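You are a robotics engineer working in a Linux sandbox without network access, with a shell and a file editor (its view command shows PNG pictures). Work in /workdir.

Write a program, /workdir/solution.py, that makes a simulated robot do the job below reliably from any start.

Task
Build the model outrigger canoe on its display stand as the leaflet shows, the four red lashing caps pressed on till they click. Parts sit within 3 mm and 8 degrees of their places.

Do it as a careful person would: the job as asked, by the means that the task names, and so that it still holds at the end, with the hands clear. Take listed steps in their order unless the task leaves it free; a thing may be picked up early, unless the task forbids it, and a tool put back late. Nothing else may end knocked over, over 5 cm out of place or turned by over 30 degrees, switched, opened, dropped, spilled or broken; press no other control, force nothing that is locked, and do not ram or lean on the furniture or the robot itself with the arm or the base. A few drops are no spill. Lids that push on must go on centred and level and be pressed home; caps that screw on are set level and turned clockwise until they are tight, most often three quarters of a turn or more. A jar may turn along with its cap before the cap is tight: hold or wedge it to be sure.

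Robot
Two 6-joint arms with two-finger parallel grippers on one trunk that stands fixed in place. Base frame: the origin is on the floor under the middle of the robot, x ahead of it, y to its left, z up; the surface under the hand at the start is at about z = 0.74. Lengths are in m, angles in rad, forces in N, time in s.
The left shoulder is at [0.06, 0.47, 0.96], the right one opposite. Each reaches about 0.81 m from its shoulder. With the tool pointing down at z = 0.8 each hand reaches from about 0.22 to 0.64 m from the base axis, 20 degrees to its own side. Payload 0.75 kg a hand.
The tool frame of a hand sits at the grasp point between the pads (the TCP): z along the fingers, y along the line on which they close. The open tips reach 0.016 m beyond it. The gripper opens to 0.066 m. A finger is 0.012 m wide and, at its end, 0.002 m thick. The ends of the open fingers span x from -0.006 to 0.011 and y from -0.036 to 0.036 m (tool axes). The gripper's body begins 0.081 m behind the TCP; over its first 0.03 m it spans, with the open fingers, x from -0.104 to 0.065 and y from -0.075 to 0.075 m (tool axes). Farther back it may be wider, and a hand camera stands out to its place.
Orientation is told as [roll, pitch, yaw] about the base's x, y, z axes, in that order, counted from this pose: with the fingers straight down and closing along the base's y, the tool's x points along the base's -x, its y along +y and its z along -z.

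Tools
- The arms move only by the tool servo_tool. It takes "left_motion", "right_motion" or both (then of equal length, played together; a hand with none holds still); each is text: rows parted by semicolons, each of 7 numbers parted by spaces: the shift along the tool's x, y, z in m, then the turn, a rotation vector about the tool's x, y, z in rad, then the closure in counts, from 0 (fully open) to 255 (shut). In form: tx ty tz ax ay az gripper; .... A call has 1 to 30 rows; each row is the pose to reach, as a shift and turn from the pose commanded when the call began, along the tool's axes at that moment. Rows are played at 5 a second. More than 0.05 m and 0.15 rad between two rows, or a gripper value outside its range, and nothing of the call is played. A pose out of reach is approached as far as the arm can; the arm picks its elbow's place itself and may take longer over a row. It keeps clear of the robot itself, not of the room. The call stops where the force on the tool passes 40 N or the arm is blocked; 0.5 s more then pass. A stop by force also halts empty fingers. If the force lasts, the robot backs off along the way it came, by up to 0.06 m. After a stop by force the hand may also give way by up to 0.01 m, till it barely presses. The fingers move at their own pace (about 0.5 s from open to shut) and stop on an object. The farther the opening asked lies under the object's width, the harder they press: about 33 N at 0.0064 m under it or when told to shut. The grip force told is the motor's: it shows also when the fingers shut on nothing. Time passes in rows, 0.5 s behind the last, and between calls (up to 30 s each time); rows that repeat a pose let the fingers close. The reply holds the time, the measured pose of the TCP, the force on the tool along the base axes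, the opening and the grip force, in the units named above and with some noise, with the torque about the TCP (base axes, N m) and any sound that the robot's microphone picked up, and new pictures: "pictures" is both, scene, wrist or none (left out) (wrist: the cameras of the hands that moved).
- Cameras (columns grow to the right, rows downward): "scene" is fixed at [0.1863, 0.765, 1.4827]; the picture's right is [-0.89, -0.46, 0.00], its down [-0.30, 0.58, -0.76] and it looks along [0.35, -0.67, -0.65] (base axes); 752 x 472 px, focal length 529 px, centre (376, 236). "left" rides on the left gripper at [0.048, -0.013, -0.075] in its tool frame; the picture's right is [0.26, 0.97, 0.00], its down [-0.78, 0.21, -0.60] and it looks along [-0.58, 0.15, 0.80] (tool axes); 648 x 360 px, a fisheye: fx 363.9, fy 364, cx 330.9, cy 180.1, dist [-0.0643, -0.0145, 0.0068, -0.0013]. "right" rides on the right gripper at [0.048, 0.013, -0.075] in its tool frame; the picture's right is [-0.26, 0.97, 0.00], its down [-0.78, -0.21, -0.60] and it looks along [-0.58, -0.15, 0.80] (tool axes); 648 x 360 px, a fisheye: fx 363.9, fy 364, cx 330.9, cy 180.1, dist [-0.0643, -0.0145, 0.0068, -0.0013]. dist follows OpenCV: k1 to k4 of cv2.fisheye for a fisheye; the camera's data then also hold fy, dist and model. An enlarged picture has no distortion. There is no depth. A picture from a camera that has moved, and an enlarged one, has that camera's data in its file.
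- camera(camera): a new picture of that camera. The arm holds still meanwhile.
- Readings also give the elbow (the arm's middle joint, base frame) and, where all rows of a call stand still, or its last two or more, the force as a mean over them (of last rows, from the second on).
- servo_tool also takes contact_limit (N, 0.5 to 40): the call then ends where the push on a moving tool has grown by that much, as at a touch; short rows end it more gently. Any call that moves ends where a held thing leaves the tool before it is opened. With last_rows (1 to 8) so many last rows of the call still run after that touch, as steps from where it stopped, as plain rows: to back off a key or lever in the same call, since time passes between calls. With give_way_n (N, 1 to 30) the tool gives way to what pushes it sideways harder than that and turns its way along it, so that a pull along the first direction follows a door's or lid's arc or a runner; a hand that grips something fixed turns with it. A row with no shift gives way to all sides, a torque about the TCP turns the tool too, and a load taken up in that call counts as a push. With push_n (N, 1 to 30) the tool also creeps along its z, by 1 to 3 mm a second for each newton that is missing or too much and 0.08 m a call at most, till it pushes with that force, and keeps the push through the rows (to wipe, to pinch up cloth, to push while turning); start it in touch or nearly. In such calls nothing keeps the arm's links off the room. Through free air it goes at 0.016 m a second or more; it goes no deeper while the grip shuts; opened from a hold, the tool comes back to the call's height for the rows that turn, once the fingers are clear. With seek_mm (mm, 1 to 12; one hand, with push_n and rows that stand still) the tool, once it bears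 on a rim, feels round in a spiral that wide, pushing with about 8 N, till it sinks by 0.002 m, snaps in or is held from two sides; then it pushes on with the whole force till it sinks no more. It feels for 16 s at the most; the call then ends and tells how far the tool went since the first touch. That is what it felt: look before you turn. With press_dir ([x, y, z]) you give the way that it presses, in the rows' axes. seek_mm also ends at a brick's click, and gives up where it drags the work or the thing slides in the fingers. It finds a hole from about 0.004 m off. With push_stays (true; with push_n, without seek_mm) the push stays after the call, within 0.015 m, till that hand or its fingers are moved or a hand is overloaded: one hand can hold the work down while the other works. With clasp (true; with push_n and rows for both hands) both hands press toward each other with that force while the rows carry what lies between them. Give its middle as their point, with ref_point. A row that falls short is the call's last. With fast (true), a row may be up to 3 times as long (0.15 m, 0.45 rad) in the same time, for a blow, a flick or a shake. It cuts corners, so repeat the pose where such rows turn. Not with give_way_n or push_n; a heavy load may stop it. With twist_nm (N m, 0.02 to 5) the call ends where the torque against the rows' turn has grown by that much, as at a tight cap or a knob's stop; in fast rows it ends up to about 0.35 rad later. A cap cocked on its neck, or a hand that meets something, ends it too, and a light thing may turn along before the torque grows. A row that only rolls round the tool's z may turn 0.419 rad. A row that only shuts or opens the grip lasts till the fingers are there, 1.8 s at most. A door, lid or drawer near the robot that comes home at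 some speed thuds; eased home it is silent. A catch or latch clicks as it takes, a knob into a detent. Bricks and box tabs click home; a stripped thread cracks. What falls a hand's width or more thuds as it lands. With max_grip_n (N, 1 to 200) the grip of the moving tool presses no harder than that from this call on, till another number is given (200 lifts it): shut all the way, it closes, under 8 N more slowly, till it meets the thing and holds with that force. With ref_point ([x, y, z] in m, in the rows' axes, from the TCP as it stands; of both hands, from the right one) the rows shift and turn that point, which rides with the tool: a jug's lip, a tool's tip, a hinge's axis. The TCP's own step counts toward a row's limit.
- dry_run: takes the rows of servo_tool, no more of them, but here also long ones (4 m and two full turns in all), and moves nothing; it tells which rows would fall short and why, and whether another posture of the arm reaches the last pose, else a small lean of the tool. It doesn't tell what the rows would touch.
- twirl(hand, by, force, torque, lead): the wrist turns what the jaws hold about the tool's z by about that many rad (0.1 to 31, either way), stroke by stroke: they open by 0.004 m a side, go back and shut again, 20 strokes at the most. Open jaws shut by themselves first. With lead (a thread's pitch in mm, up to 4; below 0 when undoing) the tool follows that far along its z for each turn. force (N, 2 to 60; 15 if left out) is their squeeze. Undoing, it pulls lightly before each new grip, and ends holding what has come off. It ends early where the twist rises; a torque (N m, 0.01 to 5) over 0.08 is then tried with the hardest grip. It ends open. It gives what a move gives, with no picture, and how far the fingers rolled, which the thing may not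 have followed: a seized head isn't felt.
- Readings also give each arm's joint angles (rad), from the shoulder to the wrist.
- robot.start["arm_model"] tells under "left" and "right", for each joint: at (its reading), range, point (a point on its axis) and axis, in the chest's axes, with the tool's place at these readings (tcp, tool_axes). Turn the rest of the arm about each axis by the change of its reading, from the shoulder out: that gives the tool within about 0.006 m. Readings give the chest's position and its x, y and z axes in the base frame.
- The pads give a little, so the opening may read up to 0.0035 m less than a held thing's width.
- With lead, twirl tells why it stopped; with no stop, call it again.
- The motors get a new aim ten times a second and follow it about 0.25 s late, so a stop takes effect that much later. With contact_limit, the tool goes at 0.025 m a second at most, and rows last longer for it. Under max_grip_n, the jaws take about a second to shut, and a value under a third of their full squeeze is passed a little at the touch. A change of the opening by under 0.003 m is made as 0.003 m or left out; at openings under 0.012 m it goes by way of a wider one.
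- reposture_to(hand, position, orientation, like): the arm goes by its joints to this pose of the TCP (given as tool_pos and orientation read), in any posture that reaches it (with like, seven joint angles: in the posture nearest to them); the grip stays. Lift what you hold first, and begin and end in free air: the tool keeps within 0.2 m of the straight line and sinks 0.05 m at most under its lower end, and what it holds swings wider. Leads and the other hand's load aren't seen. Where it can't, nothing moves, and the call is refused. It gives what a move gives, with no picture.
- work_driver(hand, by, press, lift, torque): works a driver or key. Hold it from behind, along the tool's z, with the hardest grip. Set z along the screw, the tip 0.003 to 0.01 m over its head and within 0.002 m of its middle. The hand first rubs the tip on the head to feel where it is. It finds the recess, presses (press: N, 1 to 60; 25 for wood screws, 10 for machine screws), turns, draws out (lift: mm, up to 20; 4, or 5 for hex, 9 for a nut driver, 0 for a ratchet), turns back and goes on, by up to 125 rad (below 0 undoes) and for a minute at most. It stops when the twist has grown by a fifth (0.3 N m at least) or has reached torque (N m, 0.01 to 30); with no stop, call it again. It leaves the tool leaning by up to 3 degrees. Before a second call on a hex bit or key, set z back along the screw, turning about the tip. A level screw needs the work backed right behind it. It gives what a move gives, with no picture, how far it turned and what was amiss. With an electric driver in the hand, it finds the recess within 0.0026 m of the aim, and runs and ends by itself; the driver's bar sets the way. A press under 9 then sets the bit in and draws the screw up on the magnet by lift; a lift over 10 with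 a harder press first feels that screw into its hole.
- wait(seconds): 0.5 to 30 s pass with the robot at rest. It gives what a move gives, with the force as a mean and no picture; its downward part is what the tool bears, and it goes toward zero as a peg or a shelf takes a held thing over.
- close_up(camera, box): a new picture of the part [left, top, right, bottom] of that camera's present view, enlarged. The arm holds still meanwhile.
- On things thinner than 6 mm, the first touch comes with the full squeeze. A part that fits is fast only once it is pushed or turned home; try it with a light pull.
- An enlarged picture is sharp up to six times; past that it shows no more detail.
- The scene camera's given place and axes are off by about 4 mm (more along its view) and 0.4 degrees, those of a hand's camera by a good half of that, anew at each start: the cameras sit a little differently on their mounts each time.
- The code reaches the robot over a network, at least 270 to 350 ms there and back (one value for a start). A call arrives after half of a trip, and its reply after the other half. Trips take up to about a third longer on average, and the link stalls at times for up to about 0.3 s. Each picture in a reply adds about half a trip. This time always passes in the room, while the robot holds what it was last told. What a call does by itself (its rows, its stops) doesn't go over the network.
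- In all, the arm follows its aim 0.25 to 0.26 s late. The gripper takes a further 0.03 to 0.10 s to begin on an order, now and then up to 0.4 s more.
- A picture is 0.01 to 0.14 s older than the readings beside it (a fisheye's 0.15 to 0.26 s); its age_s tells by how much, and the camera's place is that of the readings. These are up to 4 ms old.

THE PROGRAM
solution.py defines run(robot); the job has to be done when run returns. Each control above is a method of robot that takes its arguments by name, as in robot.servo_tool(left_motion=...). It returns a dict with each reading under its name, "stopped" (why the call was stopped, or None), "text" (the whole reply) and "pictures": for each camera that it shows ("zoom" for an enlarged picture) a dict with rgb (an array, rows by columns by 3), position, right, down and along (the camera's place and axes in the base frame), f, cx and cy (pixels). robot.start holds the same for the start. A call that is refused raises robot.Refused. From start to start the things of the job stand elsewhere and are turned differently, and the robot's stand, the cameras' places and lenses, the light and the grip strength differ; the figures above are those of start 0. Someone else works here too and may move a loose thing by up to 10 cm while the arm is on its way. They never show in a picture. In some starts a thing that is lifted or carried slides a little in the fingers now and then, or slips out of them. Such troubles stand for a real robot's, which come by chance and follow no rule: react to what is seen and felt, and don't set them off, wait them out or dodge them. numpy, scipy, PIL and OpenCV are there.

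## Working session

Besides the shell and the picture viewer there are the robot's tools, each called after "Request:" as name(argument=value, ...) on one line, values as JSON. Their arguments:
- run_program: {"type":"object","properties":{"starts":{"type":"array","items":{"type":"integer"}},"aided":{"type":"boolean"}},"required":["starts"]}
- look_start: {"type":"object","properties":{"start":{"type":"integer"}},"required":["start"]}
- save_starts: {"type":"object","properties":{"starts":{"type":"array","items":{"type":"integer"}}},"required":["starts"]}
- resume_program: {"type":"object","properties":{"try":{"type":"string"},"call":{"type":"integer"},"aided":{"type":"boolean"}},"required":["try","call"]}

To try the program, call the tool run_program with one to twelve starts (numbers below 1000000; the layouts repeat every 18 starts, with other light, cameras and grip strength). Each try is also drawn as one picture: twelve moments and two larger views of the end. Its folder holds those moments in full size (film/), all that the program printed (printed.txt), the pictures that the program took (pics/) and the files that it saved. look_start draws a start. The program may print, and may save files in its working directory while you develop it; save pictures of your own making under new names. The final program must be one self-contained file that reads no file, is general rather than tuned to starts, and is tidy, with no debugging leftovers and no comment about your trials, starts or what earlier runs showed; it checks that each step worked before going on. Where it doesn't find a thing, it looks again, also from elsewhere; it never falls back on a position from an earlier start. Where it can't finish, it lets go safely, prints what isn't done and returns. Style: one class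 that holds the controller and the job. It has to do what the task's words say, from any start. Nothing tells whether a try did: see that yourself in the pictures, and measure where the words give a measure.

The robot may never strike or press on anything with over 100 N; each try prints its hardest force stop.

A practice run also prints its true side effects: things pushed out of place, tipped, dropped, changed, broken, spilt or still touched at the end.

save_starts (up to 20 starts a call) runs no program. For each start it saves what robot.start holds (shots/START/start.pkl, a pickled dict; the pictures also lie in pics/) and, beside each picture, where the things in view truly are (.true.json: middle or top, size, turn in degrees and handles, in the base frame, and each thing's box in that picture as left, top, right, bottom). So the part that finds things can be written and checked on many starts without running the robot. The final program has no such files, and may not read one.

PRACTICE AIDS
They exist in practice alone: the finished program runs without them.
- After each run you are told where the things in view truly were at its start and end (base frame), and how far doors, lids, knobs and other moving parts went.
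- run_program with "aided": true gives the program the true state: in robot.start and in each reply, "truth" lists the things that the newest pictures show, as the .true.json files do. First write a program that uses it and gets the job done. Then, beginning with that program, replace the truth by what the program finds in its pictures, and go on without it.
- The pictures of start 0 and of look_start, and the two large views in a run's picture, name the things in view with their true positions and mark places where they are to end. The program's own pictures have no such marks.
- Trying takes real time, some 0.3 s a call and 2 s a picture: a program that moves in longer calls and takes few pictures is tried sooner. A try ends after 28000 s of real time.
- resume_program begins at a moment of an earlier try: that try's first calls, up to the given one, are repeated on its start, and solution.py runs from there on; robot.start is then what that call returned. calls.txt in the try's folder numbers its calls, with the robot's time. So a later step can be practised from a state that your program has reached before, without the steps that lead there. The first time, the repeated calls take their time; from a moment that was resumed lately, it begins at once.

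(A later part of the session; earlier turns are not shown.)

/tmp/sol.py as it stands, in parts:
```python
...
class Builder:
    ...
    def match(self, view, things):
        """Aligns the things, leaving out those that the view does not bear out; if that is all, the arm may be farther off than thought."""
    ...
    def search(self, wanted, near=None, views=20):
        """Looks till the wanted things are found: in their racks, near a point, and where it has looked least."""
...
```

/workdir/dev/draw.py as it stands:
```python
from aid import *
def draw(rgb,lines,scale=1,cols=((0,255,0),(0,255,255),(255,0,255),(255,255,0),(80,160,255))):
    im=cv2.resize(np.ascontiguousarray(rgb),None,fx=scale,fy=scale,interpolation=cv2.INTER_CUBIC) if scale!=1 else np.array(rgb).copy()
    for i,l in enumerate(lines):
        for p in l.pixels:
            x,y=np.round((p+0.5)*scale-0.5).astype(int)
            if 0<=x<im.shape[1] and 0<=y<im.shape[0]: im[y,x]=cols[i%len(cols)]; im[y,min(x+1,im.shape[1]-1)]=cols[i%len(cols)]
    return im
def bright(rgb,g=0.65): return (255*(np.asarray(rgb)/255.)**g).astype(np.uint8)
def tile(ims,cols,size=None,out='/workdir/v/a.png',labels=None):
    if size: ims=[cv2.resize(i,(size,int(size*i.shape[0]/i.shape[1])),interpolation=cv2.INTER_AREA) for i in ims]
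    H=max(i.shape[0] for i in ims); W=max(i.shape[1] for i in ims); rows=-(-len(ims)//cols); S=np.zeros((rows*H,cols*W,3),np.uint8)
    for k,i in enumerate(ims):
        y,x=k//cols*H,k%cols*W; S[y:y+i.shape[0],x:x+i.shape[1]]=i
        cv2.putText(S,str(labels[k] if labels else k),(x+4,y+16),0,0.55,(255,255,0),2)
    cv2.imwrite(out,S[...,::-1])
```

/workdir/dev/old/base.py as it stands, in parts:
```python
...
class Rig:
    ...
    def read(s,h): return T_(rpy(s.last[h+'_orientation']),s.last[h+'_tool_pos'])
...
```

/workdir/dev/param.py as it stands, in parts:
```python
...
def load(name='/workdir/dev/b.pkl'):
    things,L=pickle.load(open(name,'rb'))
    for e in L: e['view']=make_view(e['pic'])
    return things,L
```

View /workdir/v/a.png

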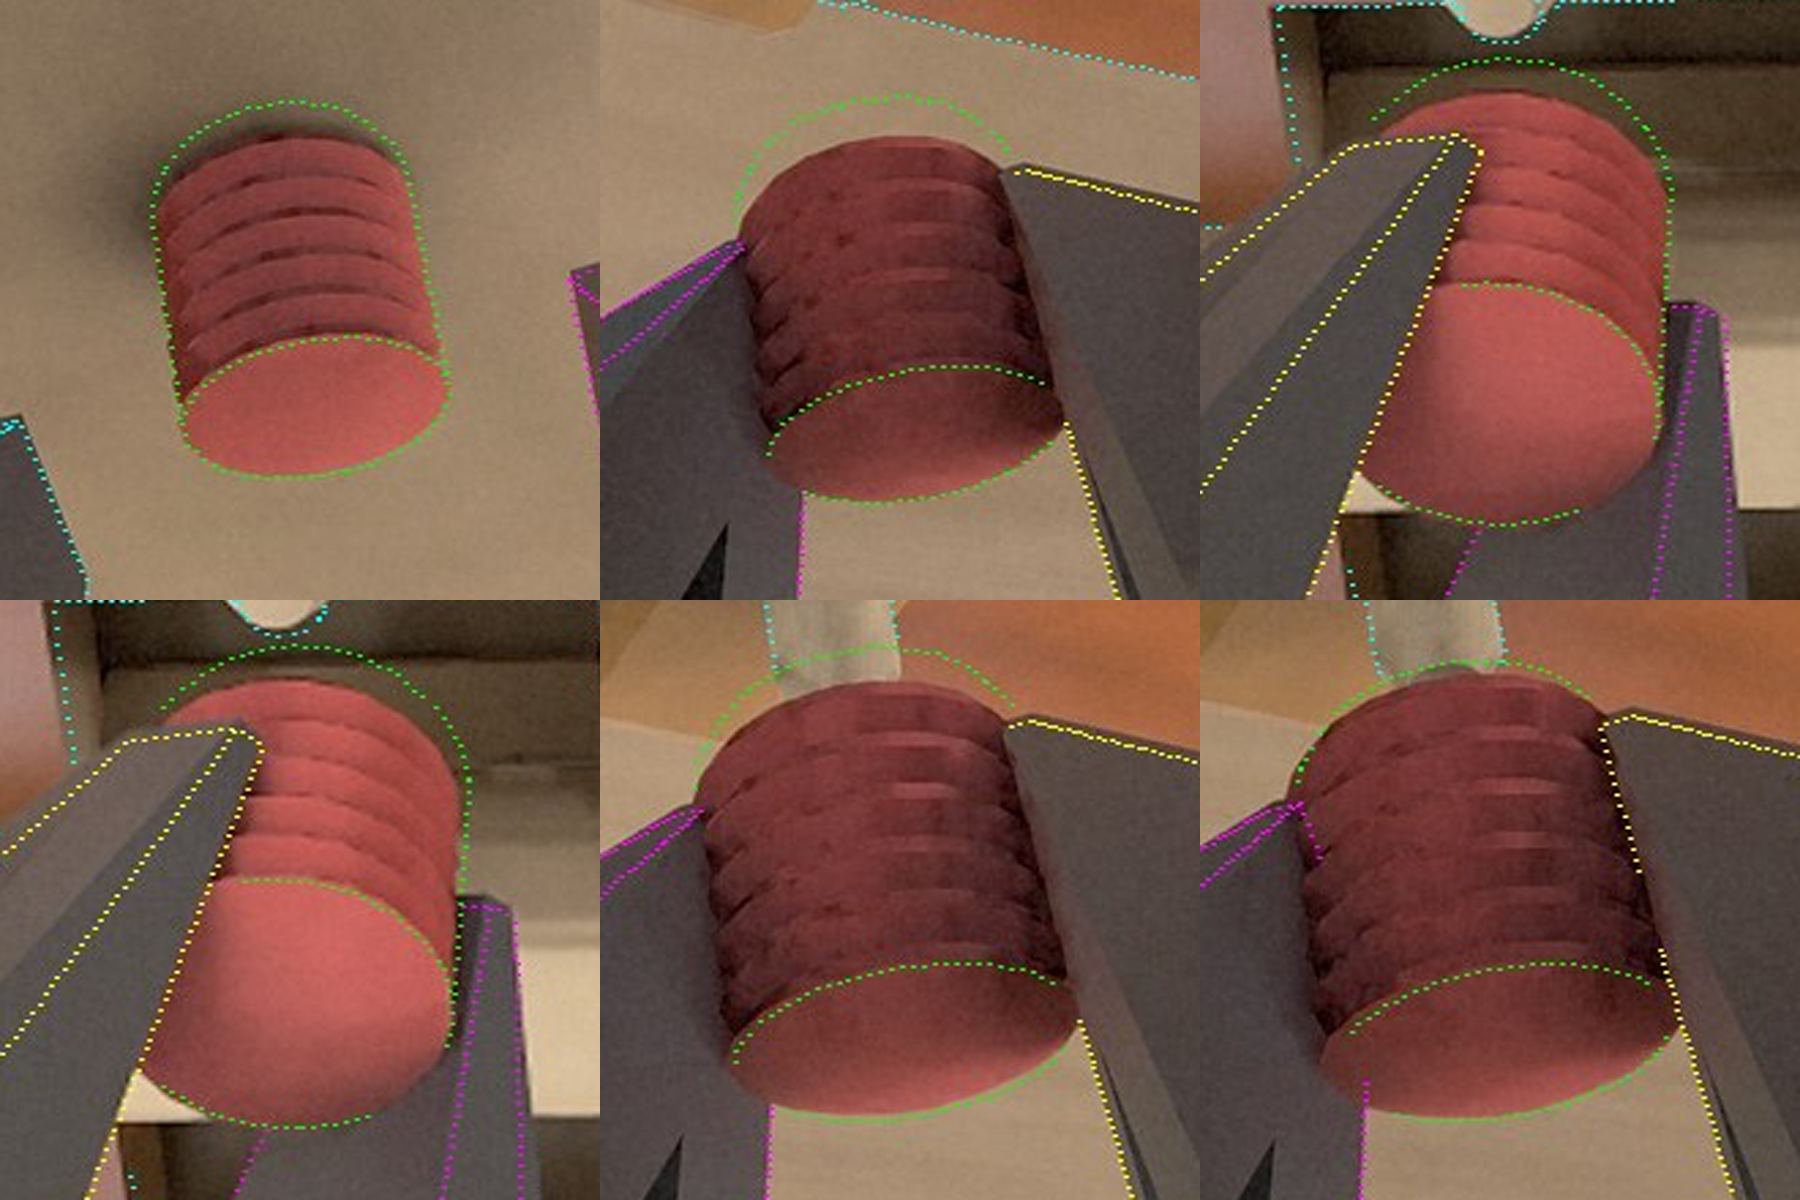

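```bash
cd /workdir; python - <<'EOF'
import cv2,numpy as np,re,glob
ims=[]
for run in ('039_start24','039_start34','039_start35','039_start38'):
    L=open('runs/%s/log.txt'%run).read().split('\n'); n=[]
    for i,l in enumerate(L):
        if 'grip cap' in l:
            a=int(re.match(r'\[(\d+)',L[i-1]).group(1)); n.append(a)
    for a in n[-4:]:
        im=cv2.imread('runs/%s/o/%04d.jpg'%(run,a)); m=(im[...,2].astype(int)-im[...,1]>55)&(im[...,0]>im[...,1]-12); m=cv2.erode(m.astype(np.uint8),np.ones((9,9)))
        k,lab,st,ce=cv2.connectedComponentsWithStats(m); j=1+st[1:,4].argmax(); x,y=ce[j].astype(int)
        c=cv2.resize(im[max(y-95,0):y+95,max(x-95,0):x+95],(450,450),interpolation=cv2.INTER_CUBIC); cv2.putText(c,'%s %d'%(run[-2:],a),(5,25),0,0.8,(0,255,255),2); ims.append(c)
cv2.imwrite('/workdir/v/a.png',np.vstack([np.hstack(ims[i:i+4]) for i in range(0,16,4)]))
EOF
```

```text
(no output)
```

View /workdir/v/a.png

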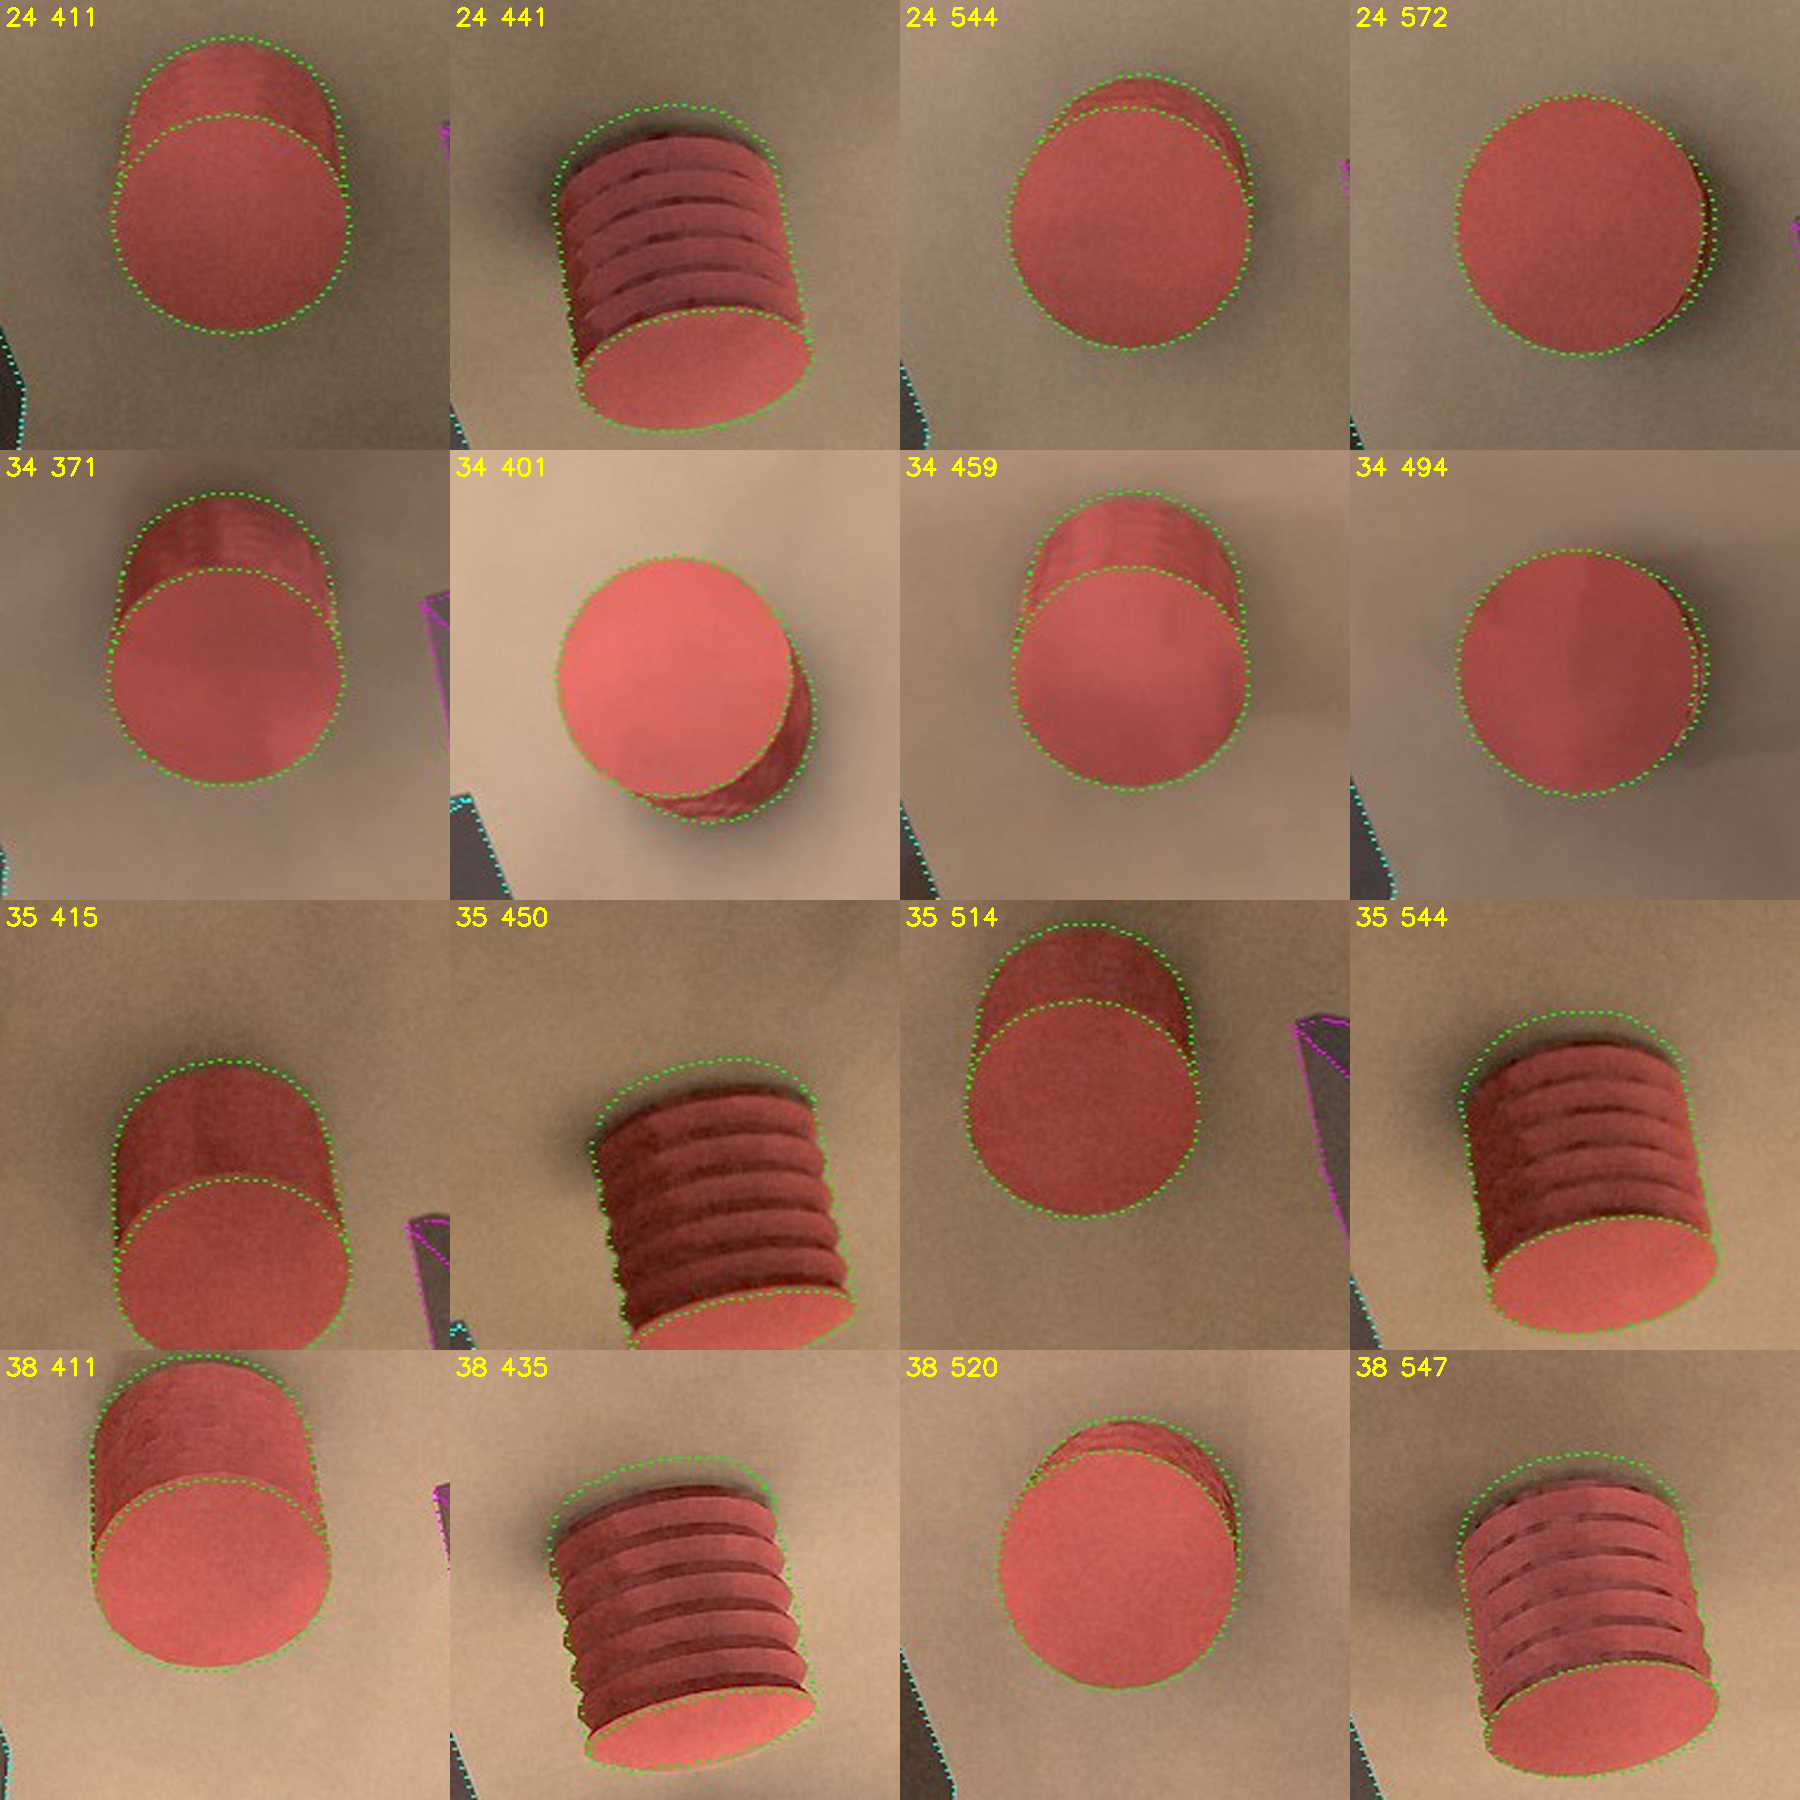

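```bash
cd /workdir; python - <<'EOF'
import json,glob
seen=set()
for f in glob.glob('shots/*/pics/*.true.json')+glob.glob('shots/*/*.true.json'):
    d=json.load(open(f)); L=d if isinstance(d,list) else next(v for v in d.values() if isinstance(v,list))
    for t in L:
        if 'cap' in str(t.get('name','')) and len(seen)<3: seen.add(str(t)); print(f,t)
EOF
cat runs/039_start38/pics/$(ls runs/039_start38/pics | grep json | sed -n 200p); ls runs/039_start38/pics | sed -n 395,402p; ls runs/039_start38/pics | wc -l; sed -n '/^def outline/,/^def pixel_motion/p' src/sight.py; sed -n '/^def loft/,/^def box/p' src/forms.py; cat dev/param.py | head -50
```

```text
{"position": [0.2129, -0.3852, 2.2088], "right": [0.8046, -0.5938, 0.0], "down": [-0.5595, -0.7582, -0.335], "along": [0.1989, 0.2695, -0.9422], "f": 2166.6, "cx": 320.4, "cy": 276.3, "age_s": 0.08}181_zoom.json
181_zoom.png
194_zoom.json
194_zoom.png
195_zoom.json
195_zoom.png
198_zoom.json
198_zoom.png
934
def outline(view, form, T, covers=(), count=300):
    """Points on those edges of the shape at T (camera frame) that the view should show."""
    E = form.edges
    to_eye = unit(inverse(T)[:3, 3] - (E[:, 0] + E[:, 1]) / 2)
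    one, two = (E[:, 2] * to_eye).sum(1), (E[:, 3] * to_eye).sum(1)
    rim = ((one > 0) != (two > 0)) & (E[:, 3].any(1) | (one > 0.2))
    edge = np.nonzero(rim | (one > 0.05) & (two > 0.05) & form.sharp)[0]
    a, b = apply(T, E[edge, 0]), apply(T, E[edge, 1])
    lengths = norm(np.cross(b - a, unit(a + b)), axis=1) * view.f / np.maximum((a + b)[:, 2] / 2, 0.04)
    run = np.r_[0, np.cumsum(lengths)]
    at = np.arange(2, run[-1], 4)
    k = np.searchsorted(run, at) - 1
    edge, share = edge[k], (at - run[k]) / lengths[k]
    local = E[edge, 0] + share[:, None] * (E[edge, 1] - E[edge, 0])
    points = apply(T, local)
    shown = inside(view, points)
    for cut in form.cuts:
        shown &= ~((local > cut[:, 0]) & (local < cut[:, 1])).all(1)
    keep = thinned(unhidden(points, thinned(np.nonzero(shown)[0], 2 * count), [(form, T, -0.2 * MM), *covers]), count)
    edge, points = edge[keep], points[keep]
    ways = unit(E[edge, 1] - E[edge, 0])
    pixels = project(view, points)
    along = unit(project(view, points + 1e-4 * ways @ T[:3, :3].T) - pixels)
    return Record(edge=edge, share=share[keep], local=local[keep], ways=ways, points=points, pixels=pixels, normals=along[:, ::-1] * [-1, 1])


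def emphasis(normals):
    """Weights for edge points that let each direction count alike, so that the ends of a long thing matter as much as its sides."""
    weights = (normals @ np.linalg.inv(normals.T @ normals + (4 + 0.03 * len(normals)) * np.eye(2)) * normals).sum(1)
    return weights / weights.sum()


def pixel_motion(view, points):
def loft(rings, tone=None, lumps=None):
    """A piece through rings of corners: its edges (two ends, two face normals) and its convex lumps."""
    V = np.array(rings, float) * MM
    W = np.roll(V, -1, 1)
    ends = np.cross(V, W).sum(1)[:, None] + 0 * V
    N = unit(np.concatenate([-ends[:1], np.cross(W[1:] - V[:-1], V[1:] - W[:-1]), ends[-1:]]))
    N = N * np.sign((ends[0, 0] + ends[-1, 0]) @ (V[-1].mean(0) - V[0].mean(0)))
    around = np.stack([V, W, N[:-1], N[1:]], 2).reshape(-1, 4, 3)
    along = np.stack([V[:-1], V[1:], N[1:-1], np.roll(N[1:-1], 1, 1)], 2).reshape(-1, 4, 3)
    lumps = [V[:, corners] for corners in lumps] if lumps else [V[i:i + 2] for i in range(len(V) - 1)]
    return Record(edges=np.concatenate([around, along]), lumps=[lump.reshape(-1, 3) for lump in lumps], tone=tone)


def oblong(x0, x1, y0, y1, z):
    return [(x0, y0, z), (x1, y0, z), (x1, y1, z), (x0, y1, z)]


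def circle(x, y, z, radius, count=24):
    turn = np.arange(count) * 2 * np.pi / count
    return np.c_[x + radius * np.cos(turn), y + radius * np.sin(turn), np.full(count, z)]


def box(x0, x1, y0, y1, z0, z1, tone=None):
"""shapes.py with its float literals as free parameters"""
from draw import *
import ast,forms as FM
SRC='/workdir/src/shapes.py'
class Model:
    def __init__(s):
        s.text=open(SRC).read(); tree=ast.parse(s.text); s.lits=[]
        class V(ast.NodeTransformer):
            def visit_FunctionDef(v,n): v.fn=n.name; return v.generic_visit(n)
            def visit_Constant(v,n):
                if isinstance(n.value,float):
                    s.lits.append((v.fn,n.lineno,n.col_offset,n.end_col_offset,n.value))
                    return ast.copy_location(ast.parse('P[%d]'%(len(s.lits)-1),mode='eval').body,n)
                return n
        V.fn=''; s.code=compile(ast.fix_missing_locations(V().visit(tree)),'s','exec')
        s.P=np.array([l[4] for l in s.lits]); s.P0=s.P.copy(); s.ns={'P':s.P}; exec(s.code,s.ns)
        s.sd=np.array([0.03 if l[0] in('hull_shape','float_shape') and 0<l[4]<1 and round(l[4],1)!=l[4] else 1.5 for l in s.lits]); s.dep={}
    def make(s,n):
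        return s.ns['finger_shape'](int(n[6:])) if n.startswith('finger') else s.ns[n+'_shape']()
    def build(s,n):
        f=s.make(n); s.ns['shape']=lambda *p,cuts=():np.concatenate([x.edges for x in p]); f.D={}
        for i in s.dep.get(n,range(len(s.P))):
            s.P[i]+=1e-3; D=(s.make(n)[:,:2]-f.edges[:,:2])/1e-3; s.P[i]-=1e-3
            if np.abs(D).max()>1e-7: f.D[i]=D
        s.dep[n]=list(f.D); s.ns['shape']=FM.shape; return f
    def write(s):
        L=s.text.split('\n')
        for (fn,ln,a,b,v),p,sd in sorted(zip(s.lits,s.P,s.sd),key=lambda x:(-x[0][1],-x[0][2])):
            L[ln-1]=L[ln-1][:a]+(('%.2f' if sd<0.1 else '%.1f')%p)+L[ln-1][b:]
        open(SRC,'w').write('\n'.join(L).replace('--',''))
def ray(e,px,z):
    v=make_view(e['pic']); d=e['Tc'][:3,:3]@np.r_[(np.array(px)-v.centre)/v.f,1]; o=e['Tc'][:3,3]; return o+d*(z-o[2])/d[2]
def lines_of(M,F,things,e,count=260):
    v=e['view']; back=inverse(e['Tc']); items=[(t,F[t.kind],back@t.T) for t in things if t.set==e['set']]
    fing=[(F['finger%d'%k],inverse(e['mount'])@frame(p=Y*k*e['w']/2),3*MM) for k in(-1,1)]; out=[]
    for t,f,T in items:
        c=apply(T,f.centre)
        if c[2]<0.02 or norm(c)>0.3+3*f.radius or (np.abs(project(v,c)-324)>324+1.2*v.f*f.radius/c[2]).any(): continue
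        near=[(g,W,0) for u,g,W in items if u is not t and norm(np.cross(apply(W,g.centre),unit(c)))<g.radius+1.5*f.radius]
        l=outline(v,f,T,near+fing,count)
        if len(l.points)>5: l.T=T; l.t=t; out.append(l)
    return out
def bundle(M,things,L,sched,free=None):
    n=len(M.P)+6*len(things)+6*len(L)
    for i,t in enumerate(things): t.at=len(M.P)+6*i
    for reach,width,fp in sched:
        F={k:M.build(k) for k in {t.kind for t in things}|{'finger1','finger-1'}}; H=np.zeros((n,n)); g=np.zeros(n); sc=[]
        sd=M.sd*fp*np.array([1 if free is None or any(l[0].startswith(k) for k in free) else 1e-4 for l in M.lits])+1e-6
        k=np.arange(len(M.P)); H[k,k]=1/sd**2; g[k]=(M.P0-M.P)/sd**2*0.3
        for t in things:
```

```bash
cd /workdir; grep -rl "lashing\| cap" --include=*.true.json --include=printed.txt . 2>/dev/null | head; grep -rho '{[^{]*lashing[^}]*}' --include=*.json --include=*.txt . | head -3; python - <<'EOF'
import cv2,numpy as np,glob
ims=[]
for run,n,x,y in(('039_start38',435,0,0),('039_start35',450,0,0)):
    print(glob.glob('runs/%s/pics/*%d_*'%(run,n)),glob.glob('runs/%s/pics/*%d_*'%(run,n+1)))
    im=cv2.imread(glob.glob('runs/%s/pics/*%d_zoom.png'%(run,n))[0]); m=(im[...,2].astype(int)-im[...,1]>40)&(im[...,0]>im[...,1]-12); m=cv2.erode(m.astype(np.uint8),np.ones((9,9)))
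    k,lab,st,ce=cv2.connectedComponentsWithStats(m); j=1+st[1:,4].argmax(); x,y=(st[j,:2]+st[j,2:4]/2).astype(int); print(x-90,y-90)
    ims.append(cv2.resize(cv2.convertScaleAbs(im[y-90:y+90,x-90:x+90],alpha=1.4),(900,900),interpolation=cv2.INTER_CUBIC))
cv2.imwrite('v/a.png',np.hstack(ims))
EOF
```

```text
./runs/035_start13/printed.txt
./runs/035_start16/printed.txt
./runs/035_start5/printed.txt
./runs/035_start11/printed.txt
./runs/016_start4/printed.txt
./runs/039_start41/printed.txt
./runs/035_start15/printed.txt
./runs/037_start19/printed.txt
./runs/036_start10/printed.txt
./runs/037_start22/printed.txt
['runs/039_start38/pics/435_zoom.png', 'runs/039_start38/pics/435_zoom.json'] ['runs/039_start38/pics/436_zoom.png', 'runs/039_start38/pics/436_zoom.json']Traceback (most recent call last):
  File "<stdin>", line 6, in <module>
ValueError: attempt to get argmax of an empty sequence
```

View /workdir/v/a.png

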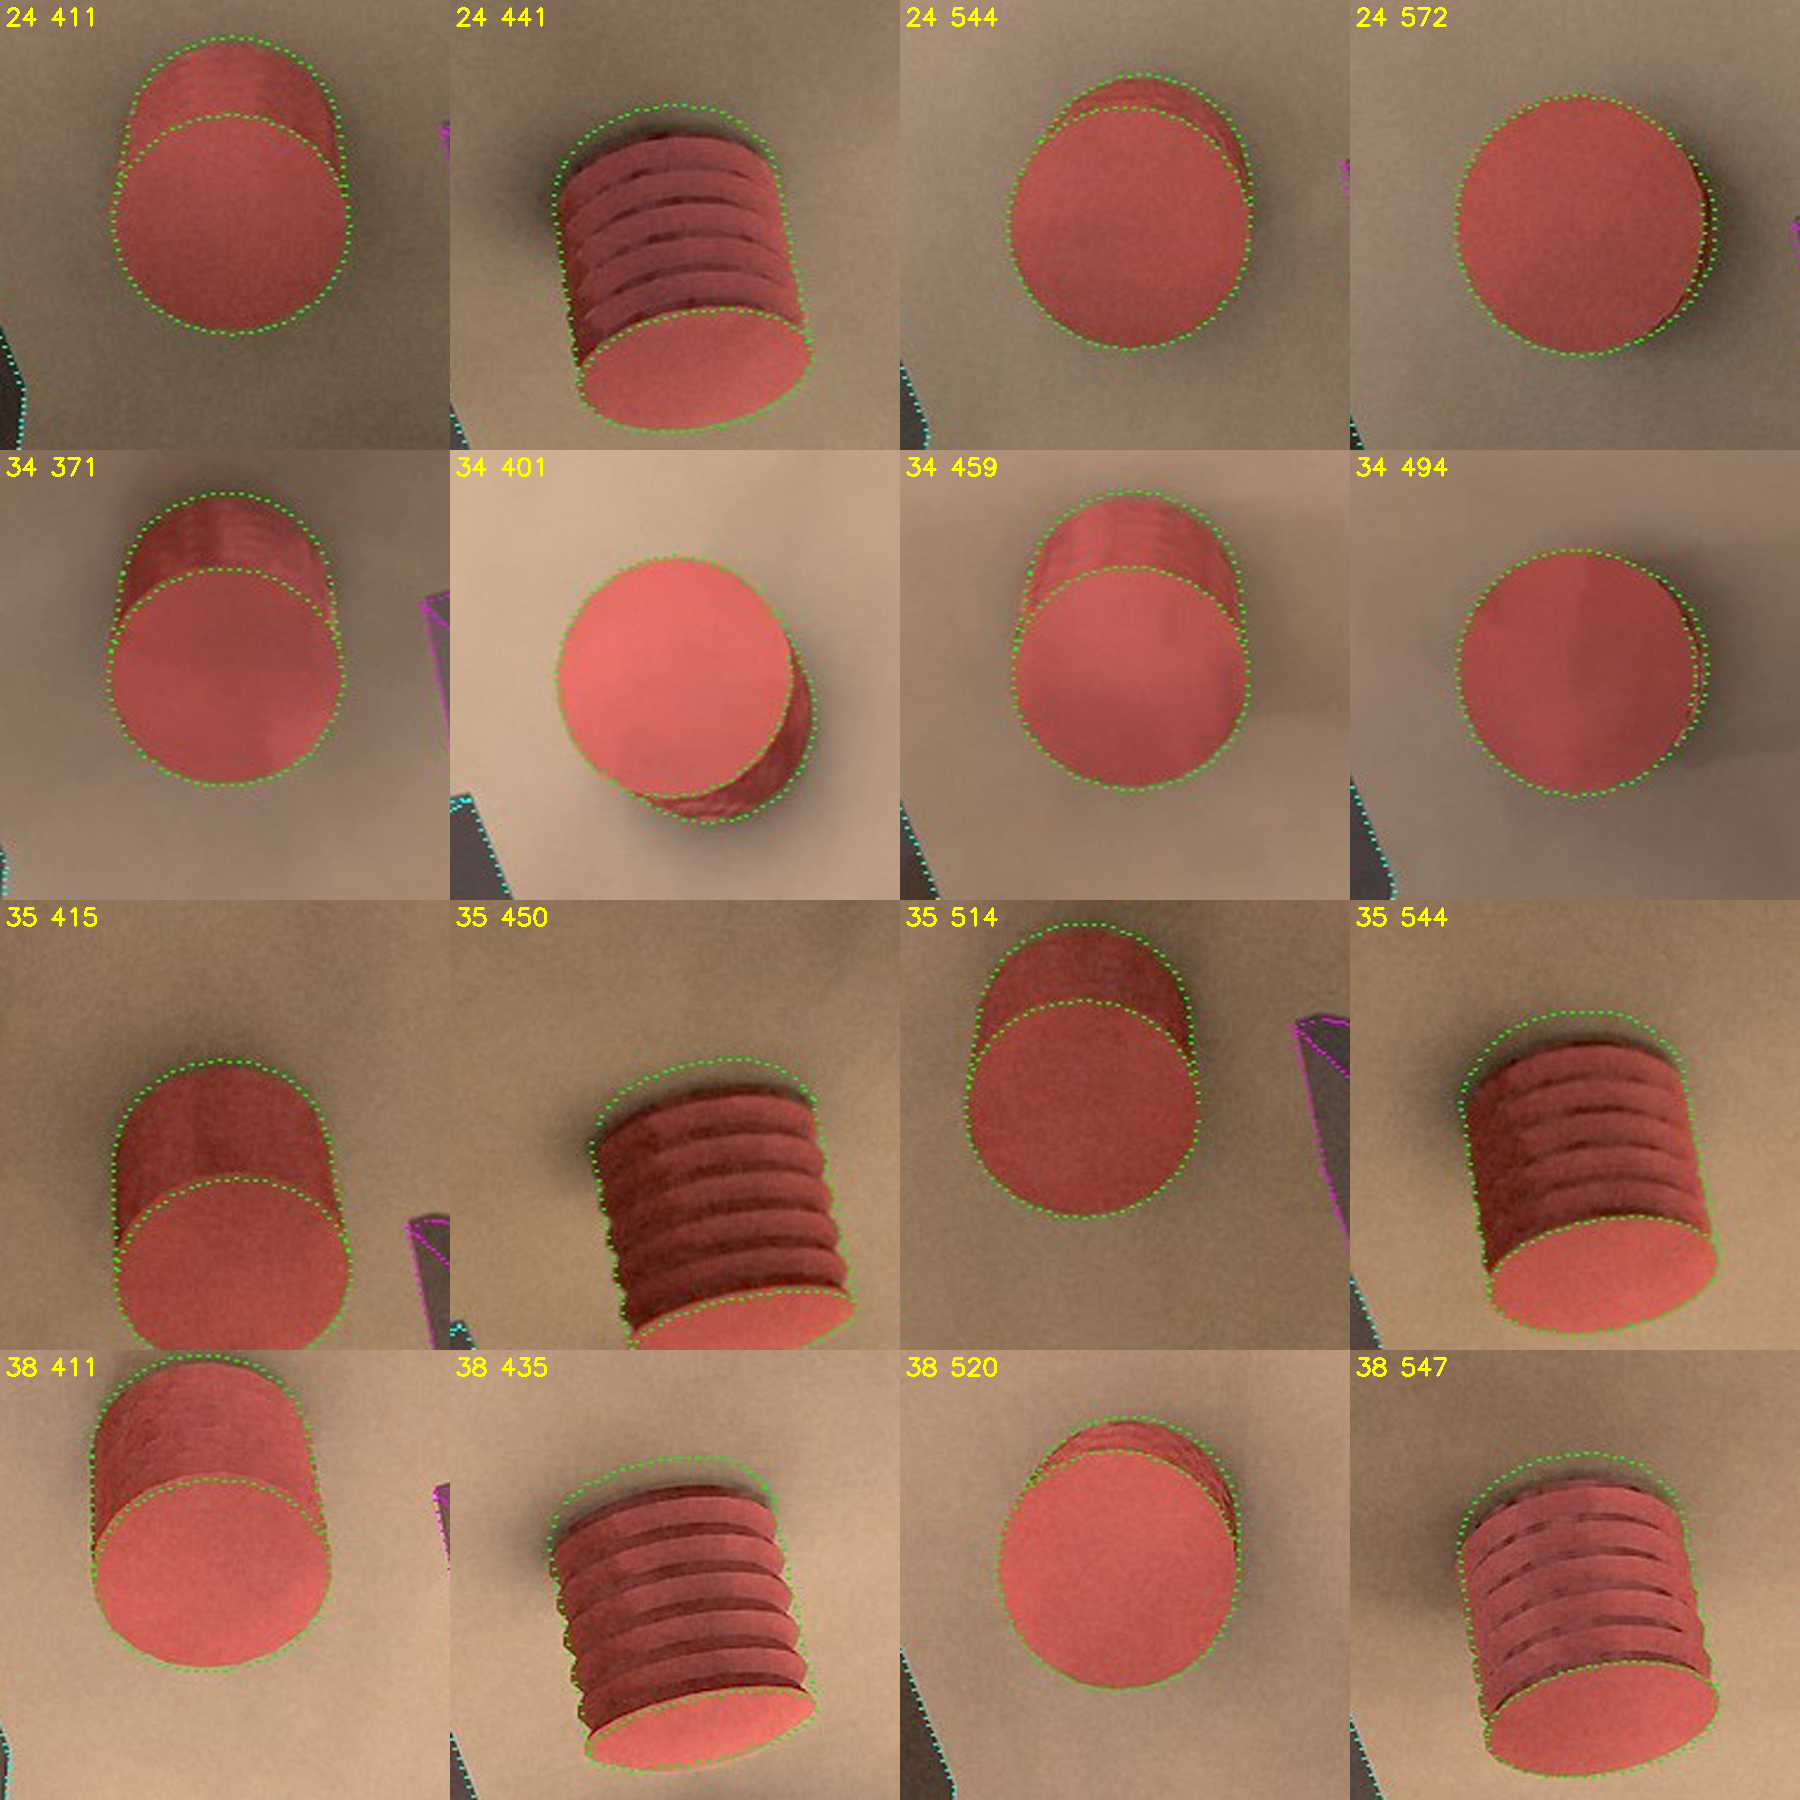

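```bash
cd /workdir; grep -h "lashing\| cap" runs/035_start13/printed.txt runs/016_start4/printed.txt runs/039_start41/printed.txt runs/035_start5/printed.txt| cut -c1-260 | head -6; cat > dev/pic.py <<'EOF'
import json,cv2,numpy as np
def pic(run,n):
    """the raw picture of call n"""
    d='/workdir/runs/%s/'%run; k=sum('close_up' in l for l in open(d+'calls.txt').read().split('\n') if l.split() and l.split()[0].isdigit() and int(l.split()[0])<=n)
    p=json.load(open(d+'pics/%03d_zoom.json'%k)); p['rgb']=cv2.imread(d+'pics/%03d_zoom.png'%k)[...,::-1].copy(); return p
EOF
cd dev; python - <<'EOF'
from pic import *
ims=[]
for run,n in(('039_start38',435),('039_start35',450)):
    im=pic(run,n)['rgb'][...,::-1]; m=(im[...,2].astype(int)-im[...,1]>35)&(im[...,0]>im[...,1]-10); m=cv2.erode(m.astype(np.uint8),np.ones((9,9)))
    k,lab,st,ce=cv2.connectedComponentsWithStats(m); j=1+st[1:,4].argmax(); x,y=(st[j,:2]+st[j,2:4]/2).astype(int); print(x-75,y-75)
    ims.append(cv2.resize(cv2.convertScaleAbs(im[y-75:y+75,x-75:x+75],alpha=1.4),(750,750),interpolation=cv2.INTER_CUBIC))
cv2.imwrite('../v/a.png',np.hstack(ims))
EOF
```

```text
[11 15s]   try cap [0.949 0.982 1.   ]
[12 15s] confirm cap 0.86 True 2 [282.  36. 748.]
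[42 65s]   try cap [0.861 0.949 1.   ]
[43 65s] confirm cap 0.83 True 42 [ 555. -415.  748.]
[45 72s]   try cap [0.925 0.979 1.   ]
[46 72s] confirm cap nan True 2 [ 395. -472.  748.]Traceback (most recent call last):
  File "<stdin>", line 5, in <module>
ValueError: attempt to get argmax of an empty sequence
```

```bash
cd /workdir; head -4 runs/039_start38/calls.txt; grep -c close_up runs/039_start38/calls.txt; ls runs/039_start38/pics | sed 's/^[0-9]*_//' | sort | uniq -c; ls runs/039_start38/pics | sort -n | head -12 | tr '\n' ' '; ls runs/039_start38/pics | sort -n | tail -2; ls runs/039_start38/pics | grep -E "^43[0-9]" | tr '\n' ' '; grep -rhi "cap" --include=*.true.json . | head -3
```

```text
1 0.9 s reposture_to
2 3.2 s servo_tool
3 4.2 s reposture_to
4 6.1 s servo_tool
464
      1 left.json
      1 left.png
      1 right.json
      1 right.png
      1 scene.json
      1 scene.png
    464 zoom.json
    464 zoom.png
000_left.json 000_left.png 000_right.json 000_right.png 000_scene.json 000_scene.png 009_zoom.json 009_zoom.png 012_zoom.json 012_zoom.png 013_zoom.json 013_zoom.png 1246_zoom.json
1246_zoom.png
435_zoom.json 435_zoom.png 436_zoom.json 436_zoom.png 437_zoom.json 437_zoom.png 438_zoom.json 438_zoom.png 
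```

```bash
cd /workdir; cat > dev/pic.py <<'EOF'
import json,cv2,glob,numpy as np
def pic(run,n):
    """the raw picture of call n"""
    d='/workdir/runs/%s/'%run; k=sum('close_up' in l for l in open(d+'calls.txt').read().split('\n') if l.split() and l.split()[0].isdigit() and int(l.split()[0])<=n)
    f=sorted(glob.glob(d+'pics/*_zoom.json'),key=lambda f:int(f.split('/')[-1].split('_')[0]))[k-1]
    p=json.load(open(f)); p['rgb']=cv2.imread(f[:-4]+'png')[...,::-1].copy(); return p
EOF
cd dev; python - <<'EOF'
from pic import *
ims=[]
for run,n in(('039_start38',435),('039_start35',450)):
    im=pic(run,n)['rgb'][...,::-1]; m=(im[...,2].astype(int)-im[...,1]>35)&(im[...,0]>im[...,1]-10); m=cv2.erode(m.astype(np.uint8),np.ones((9,9)))
    k,lab,st,ce=cv2.connectedComponentsWithStats(m); j=1+st[1:,4].argmax(); x,y=(st[j,:2]+st[j,2:4]/2).astype(int); print(x-75,y-75)
    ims.append(cv2.resize(cv2.convertScaleAbs(im[y-75:y+75,x-75:x+75],alpha=1.4),(750,750),interpolation=cv2.INTER_CUBIC))
cv2.imwrite('../v/a.png',np.hstack(ims))
EOF
```

```text
231 209
265 565
```

View /workdir/v/a.png

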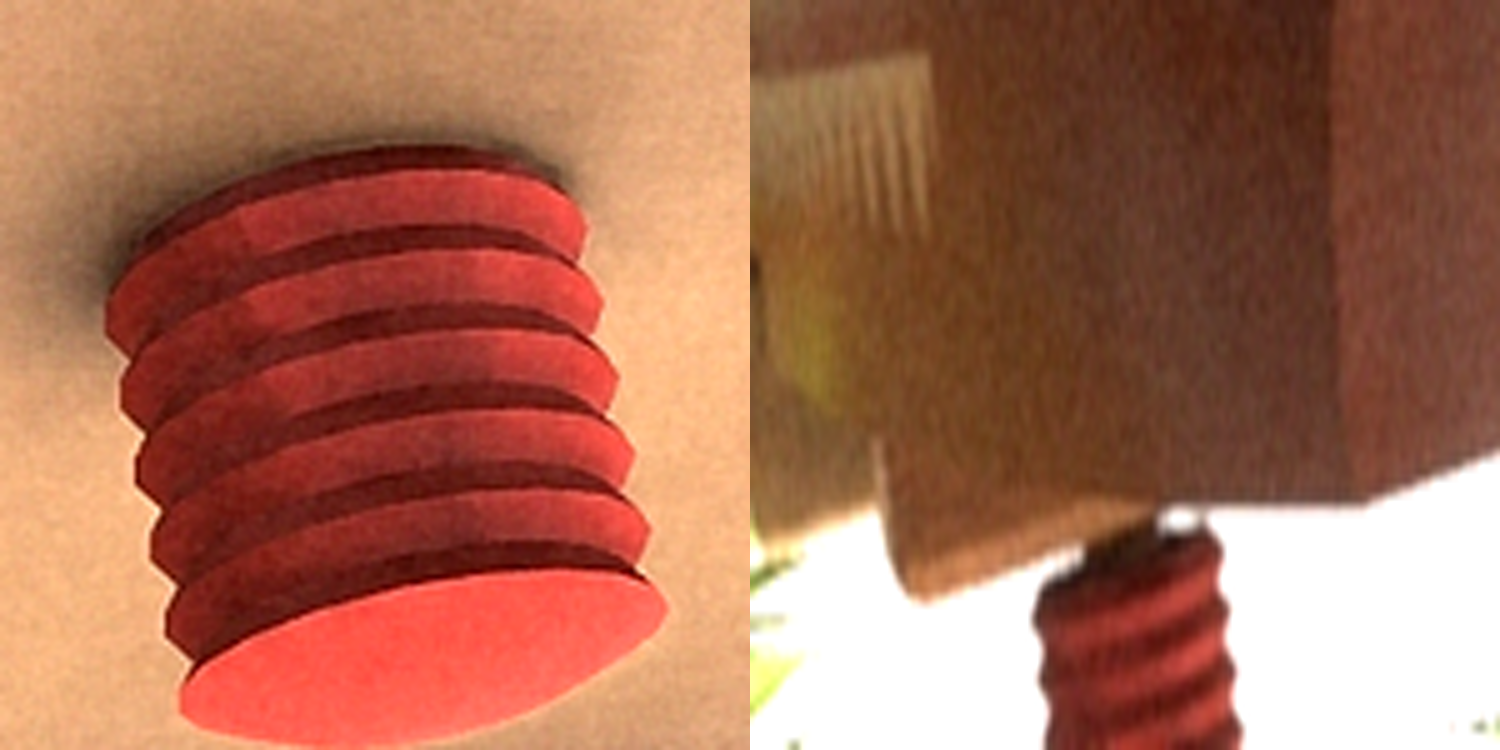

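```bash
cd /workdir/dev; python - <<'EOF'
from pic import *
import re
out=[]
for run in('039_start34','039_start35','039_start38'):
    d='/workdir/runs/%s/'%run; n0=int(re.search(r'\[(\d+) \d+s\] ----- 12',open(d+'log.txt').read()).group(1))
    calls=[int(l.split()[0]) for l in open(d+'calls.txt') if 'close_up' in l]; fs=sorted(glob.glob(d+'pics/*_zoom.json'),key=lambda f:int(f.split('/')[-1].split('_')[0]))
    for n,f in zip(calls,fs):
        if n<n0: continue
        p=json.load(open(f)); im=cv2.imread(f[:-4]+'png').astype(np.float32)+3
        m=(np.log(im[...,2]/im[...,1])>0.85)&(np.log(im[...,1]/im[...,0])<0.2); m=cv2.morphologyEx(m.astype(np.uint8),cv2.MORPH_OPEN,np.ones((5,5)))
        k,lab,st,ce=cv2.connectedComponentsWithStats(m)
        for j in range(1,k):
            x,y,w,h,a=st[j]
            if 55<w<190 and 0.75<w/h<1.3 and a>0.65*w*h and min(x,y)>35 and max(x+w,y+h)<610:
                ray=np.array(p['along'])+np.array(p['right'])*(ce[j][0]-p['cx'])/p['f']+np.array(p['down'])*(ce[j][1]-p['cy'])/p['f']; e=-ray[2]/np.linalg.norm(ray)
                s=int(max(w,h)*0.5+33); c=im[max(y+h//2-s,0):y+h//2+s,max(x+w//2-s,0):x+w//2+s]; out.append((e,run,n,cv2.resize(np.clip(c*1.4,0,255).astype(np.uint8),(400,400),interpolation=cv2.INTER_CUBIC)))
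out.sort(key=lambda o:o[0]); sel=[]
for o in out:
    if all(o[1]!=s[1] or abs(o[2]-s[2])>12 for s in sel): sel.append(o)
print([(round(o[0],2),o[1],o[2]) for o in sel[:4]]); cv2.imwrite('../v/a.png',np.hstack([o[3] for o in sel[:4]]))
EOF
```

```text
[(np.float64(0.37), '039_start34', 678), (np.float64(0.44), '039_start34', 884), (np.float64(0.59), '039_start34', 927), (np.float64(0.59), '039_start34', 900)]
```

View /workdir/v/a.png

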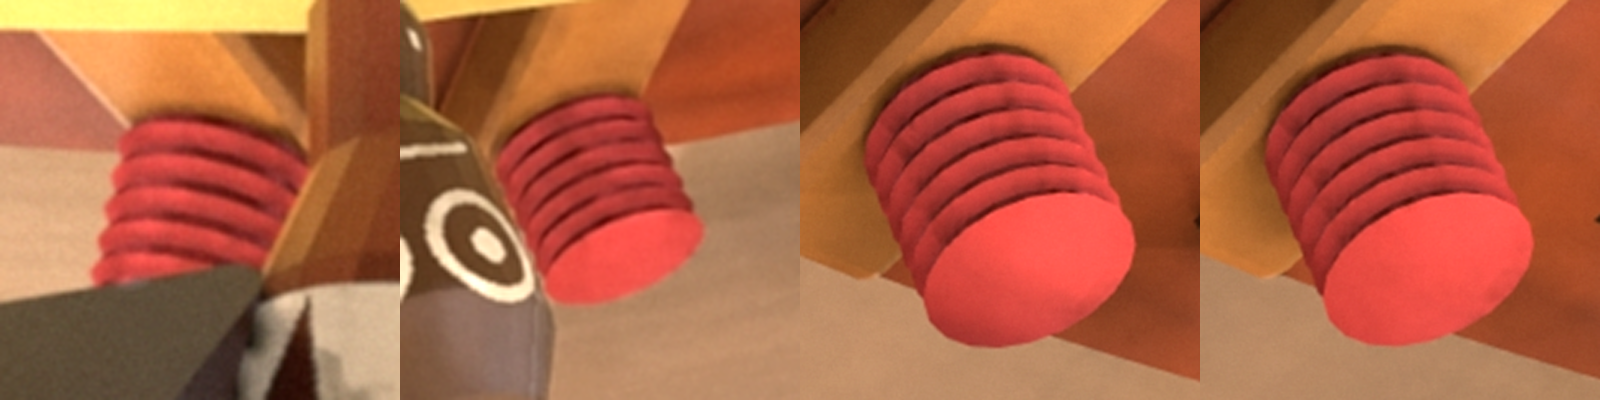

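```bash
cd /workdir/dev; sed -n '50,$p' param.py; ls *.py | tr '\n' ' '; grep -l "bundle(" *.py
```

```text
        for t in things:
            I=np.linalg.inv(t.S); b=slice(t.at,t.at+6); H[b,b]+=I; g[b]+=I@untwist(inverse(t.T)@t.T0)
        for j,e in enumerate(L):
            c=len(M.P)+6*len(things)+6*j; b=slice(c,c+6); I=np.linalg.inv(spread(5,0.015)); H[b,b]+=I; g[b]+=I@untwist(inverse(e['Tc'])@e['Tc0']); v=e['view']; e['H']=np.zeros((6,6)); s=[]
            for l in lines_of(M,F,things,e):
                rows=np.einsum('ni,nij->nj',l.normals,pixel_motion(v,l.points)); f=F[l.t.kind]
                off,tr=nearest_crossing(*crossings(v,l.pixels,l.normals,reach),np.zeros(len(rows)),width); s.append(tr)
                loc=rows[:,:3]@l.T[:3,:3]; ids=list(f.D)
                Jp=np.array([((f.D[i][l.edge,0]*(1-l.share[:,None])+f.D[i][l.edge,1]*l.share[:,None])*loc).sum(1) for i in ids]).reshape(len(ids),len(rows)).T
                J=np.c_[Jp,rows@adjoint(l.T),-rows]; idx=np.r_[ids,l.t.at+np.arange(6),c+np.arange(6)].astype(int)
                w=tr/(4+4*(0.25*MM*v.f/l.points[:,2])**2); H[np.ix_(idx,idx)]+=(J.T*w)@J; g[idx]+=(J.T*w)@off; e['H']+=(rows.T*w)@rows
            e['score']=np.concatenate(s).mean() if s else 0; sc.append(e['score'])
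        d=np.linalg.solve(H,g); M.P+=d[:len(M.P)]
        for t in things: t.T=t.T@twist(d[t.at:t.at+6])
        for j,e in enumerate(L): c=len(M.P)+6*len(things)+6*j; e['Tc']=e['Tc']@twist(d[c:c+6])
        print(reach,width,'score %.3f min %.2f'%(np.mean(sc),np.min(sc)))
    M.C=np.linalg.inv(H); return F
def coarse(M,F,things,e,kinds=None,S=spread(4,0.01)):
    ls=[l for l in lines_of(M,F,things,e,120) if kinds is None or l.t.kind in kinds]
    if not ls: return
    P=np.concatenate([l.points for l in ls]); d=hunt(e['view'],np.concatenate([l.pixels for l in ls]),np.concatenate([l.normals for l in ls]),-pixel_motion(e['view'],P),S); e['Tc']=e['Tc']@twist(d)
def show(M,things,L,ids,cols,size,out='/workdir/v/a.png',crop=None):
    F={k:M.make(k) for k in {t.kind for t in things}|{'finger1','finger-1'}}
    ims=[draw(bright(L[i]['view'].rgb),lines_of(M,F,things,L[i],900)) for i in ids]
    if crop: ims=[im[crop:-crop,crop:-crop] for im in ims]
    tile(ims,cols,size,out,ids)
def save(things,L,name='/workdir/dev/b.pkl'): pickle.dump((things,[{k:v for k,v in e.items() if k!='view'} for e in L]),open(name,'wb'))
def load(name='/workdir/dev/b.pkl'):
    things,L=pickle.load(open(name,'rb'))
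    for e in L: e['view']=make_view(e['pic'])
    return things,L
aid.py bench.py bench2.py bench3.py bench4.py build.py devkit.py draw.py ed.py exp1.py exp2.py exp3.py exp4.py exp5.py exp6.py f1.py ins.py mock.py mv.py param.py peek.py pic.py plot.py refit.py shapes0.py shapes1.py shapes2.py sheet.py survey.py t1.py t10.py t11.py t12.py t13.py t2.py t20.py t21.py t22.py t23.py t24.py t25.py t3.py t31.py t32.py t33.py t4.py t5.py t6.py t7.py t8.py t9.py tools.py top.py u1.py u10.py u2.py u3.py u4.py u5.py u6.py u7.py u8.py u9.py param.py
refit.py
t1.py
u4.py
u5.py
u6.py
```

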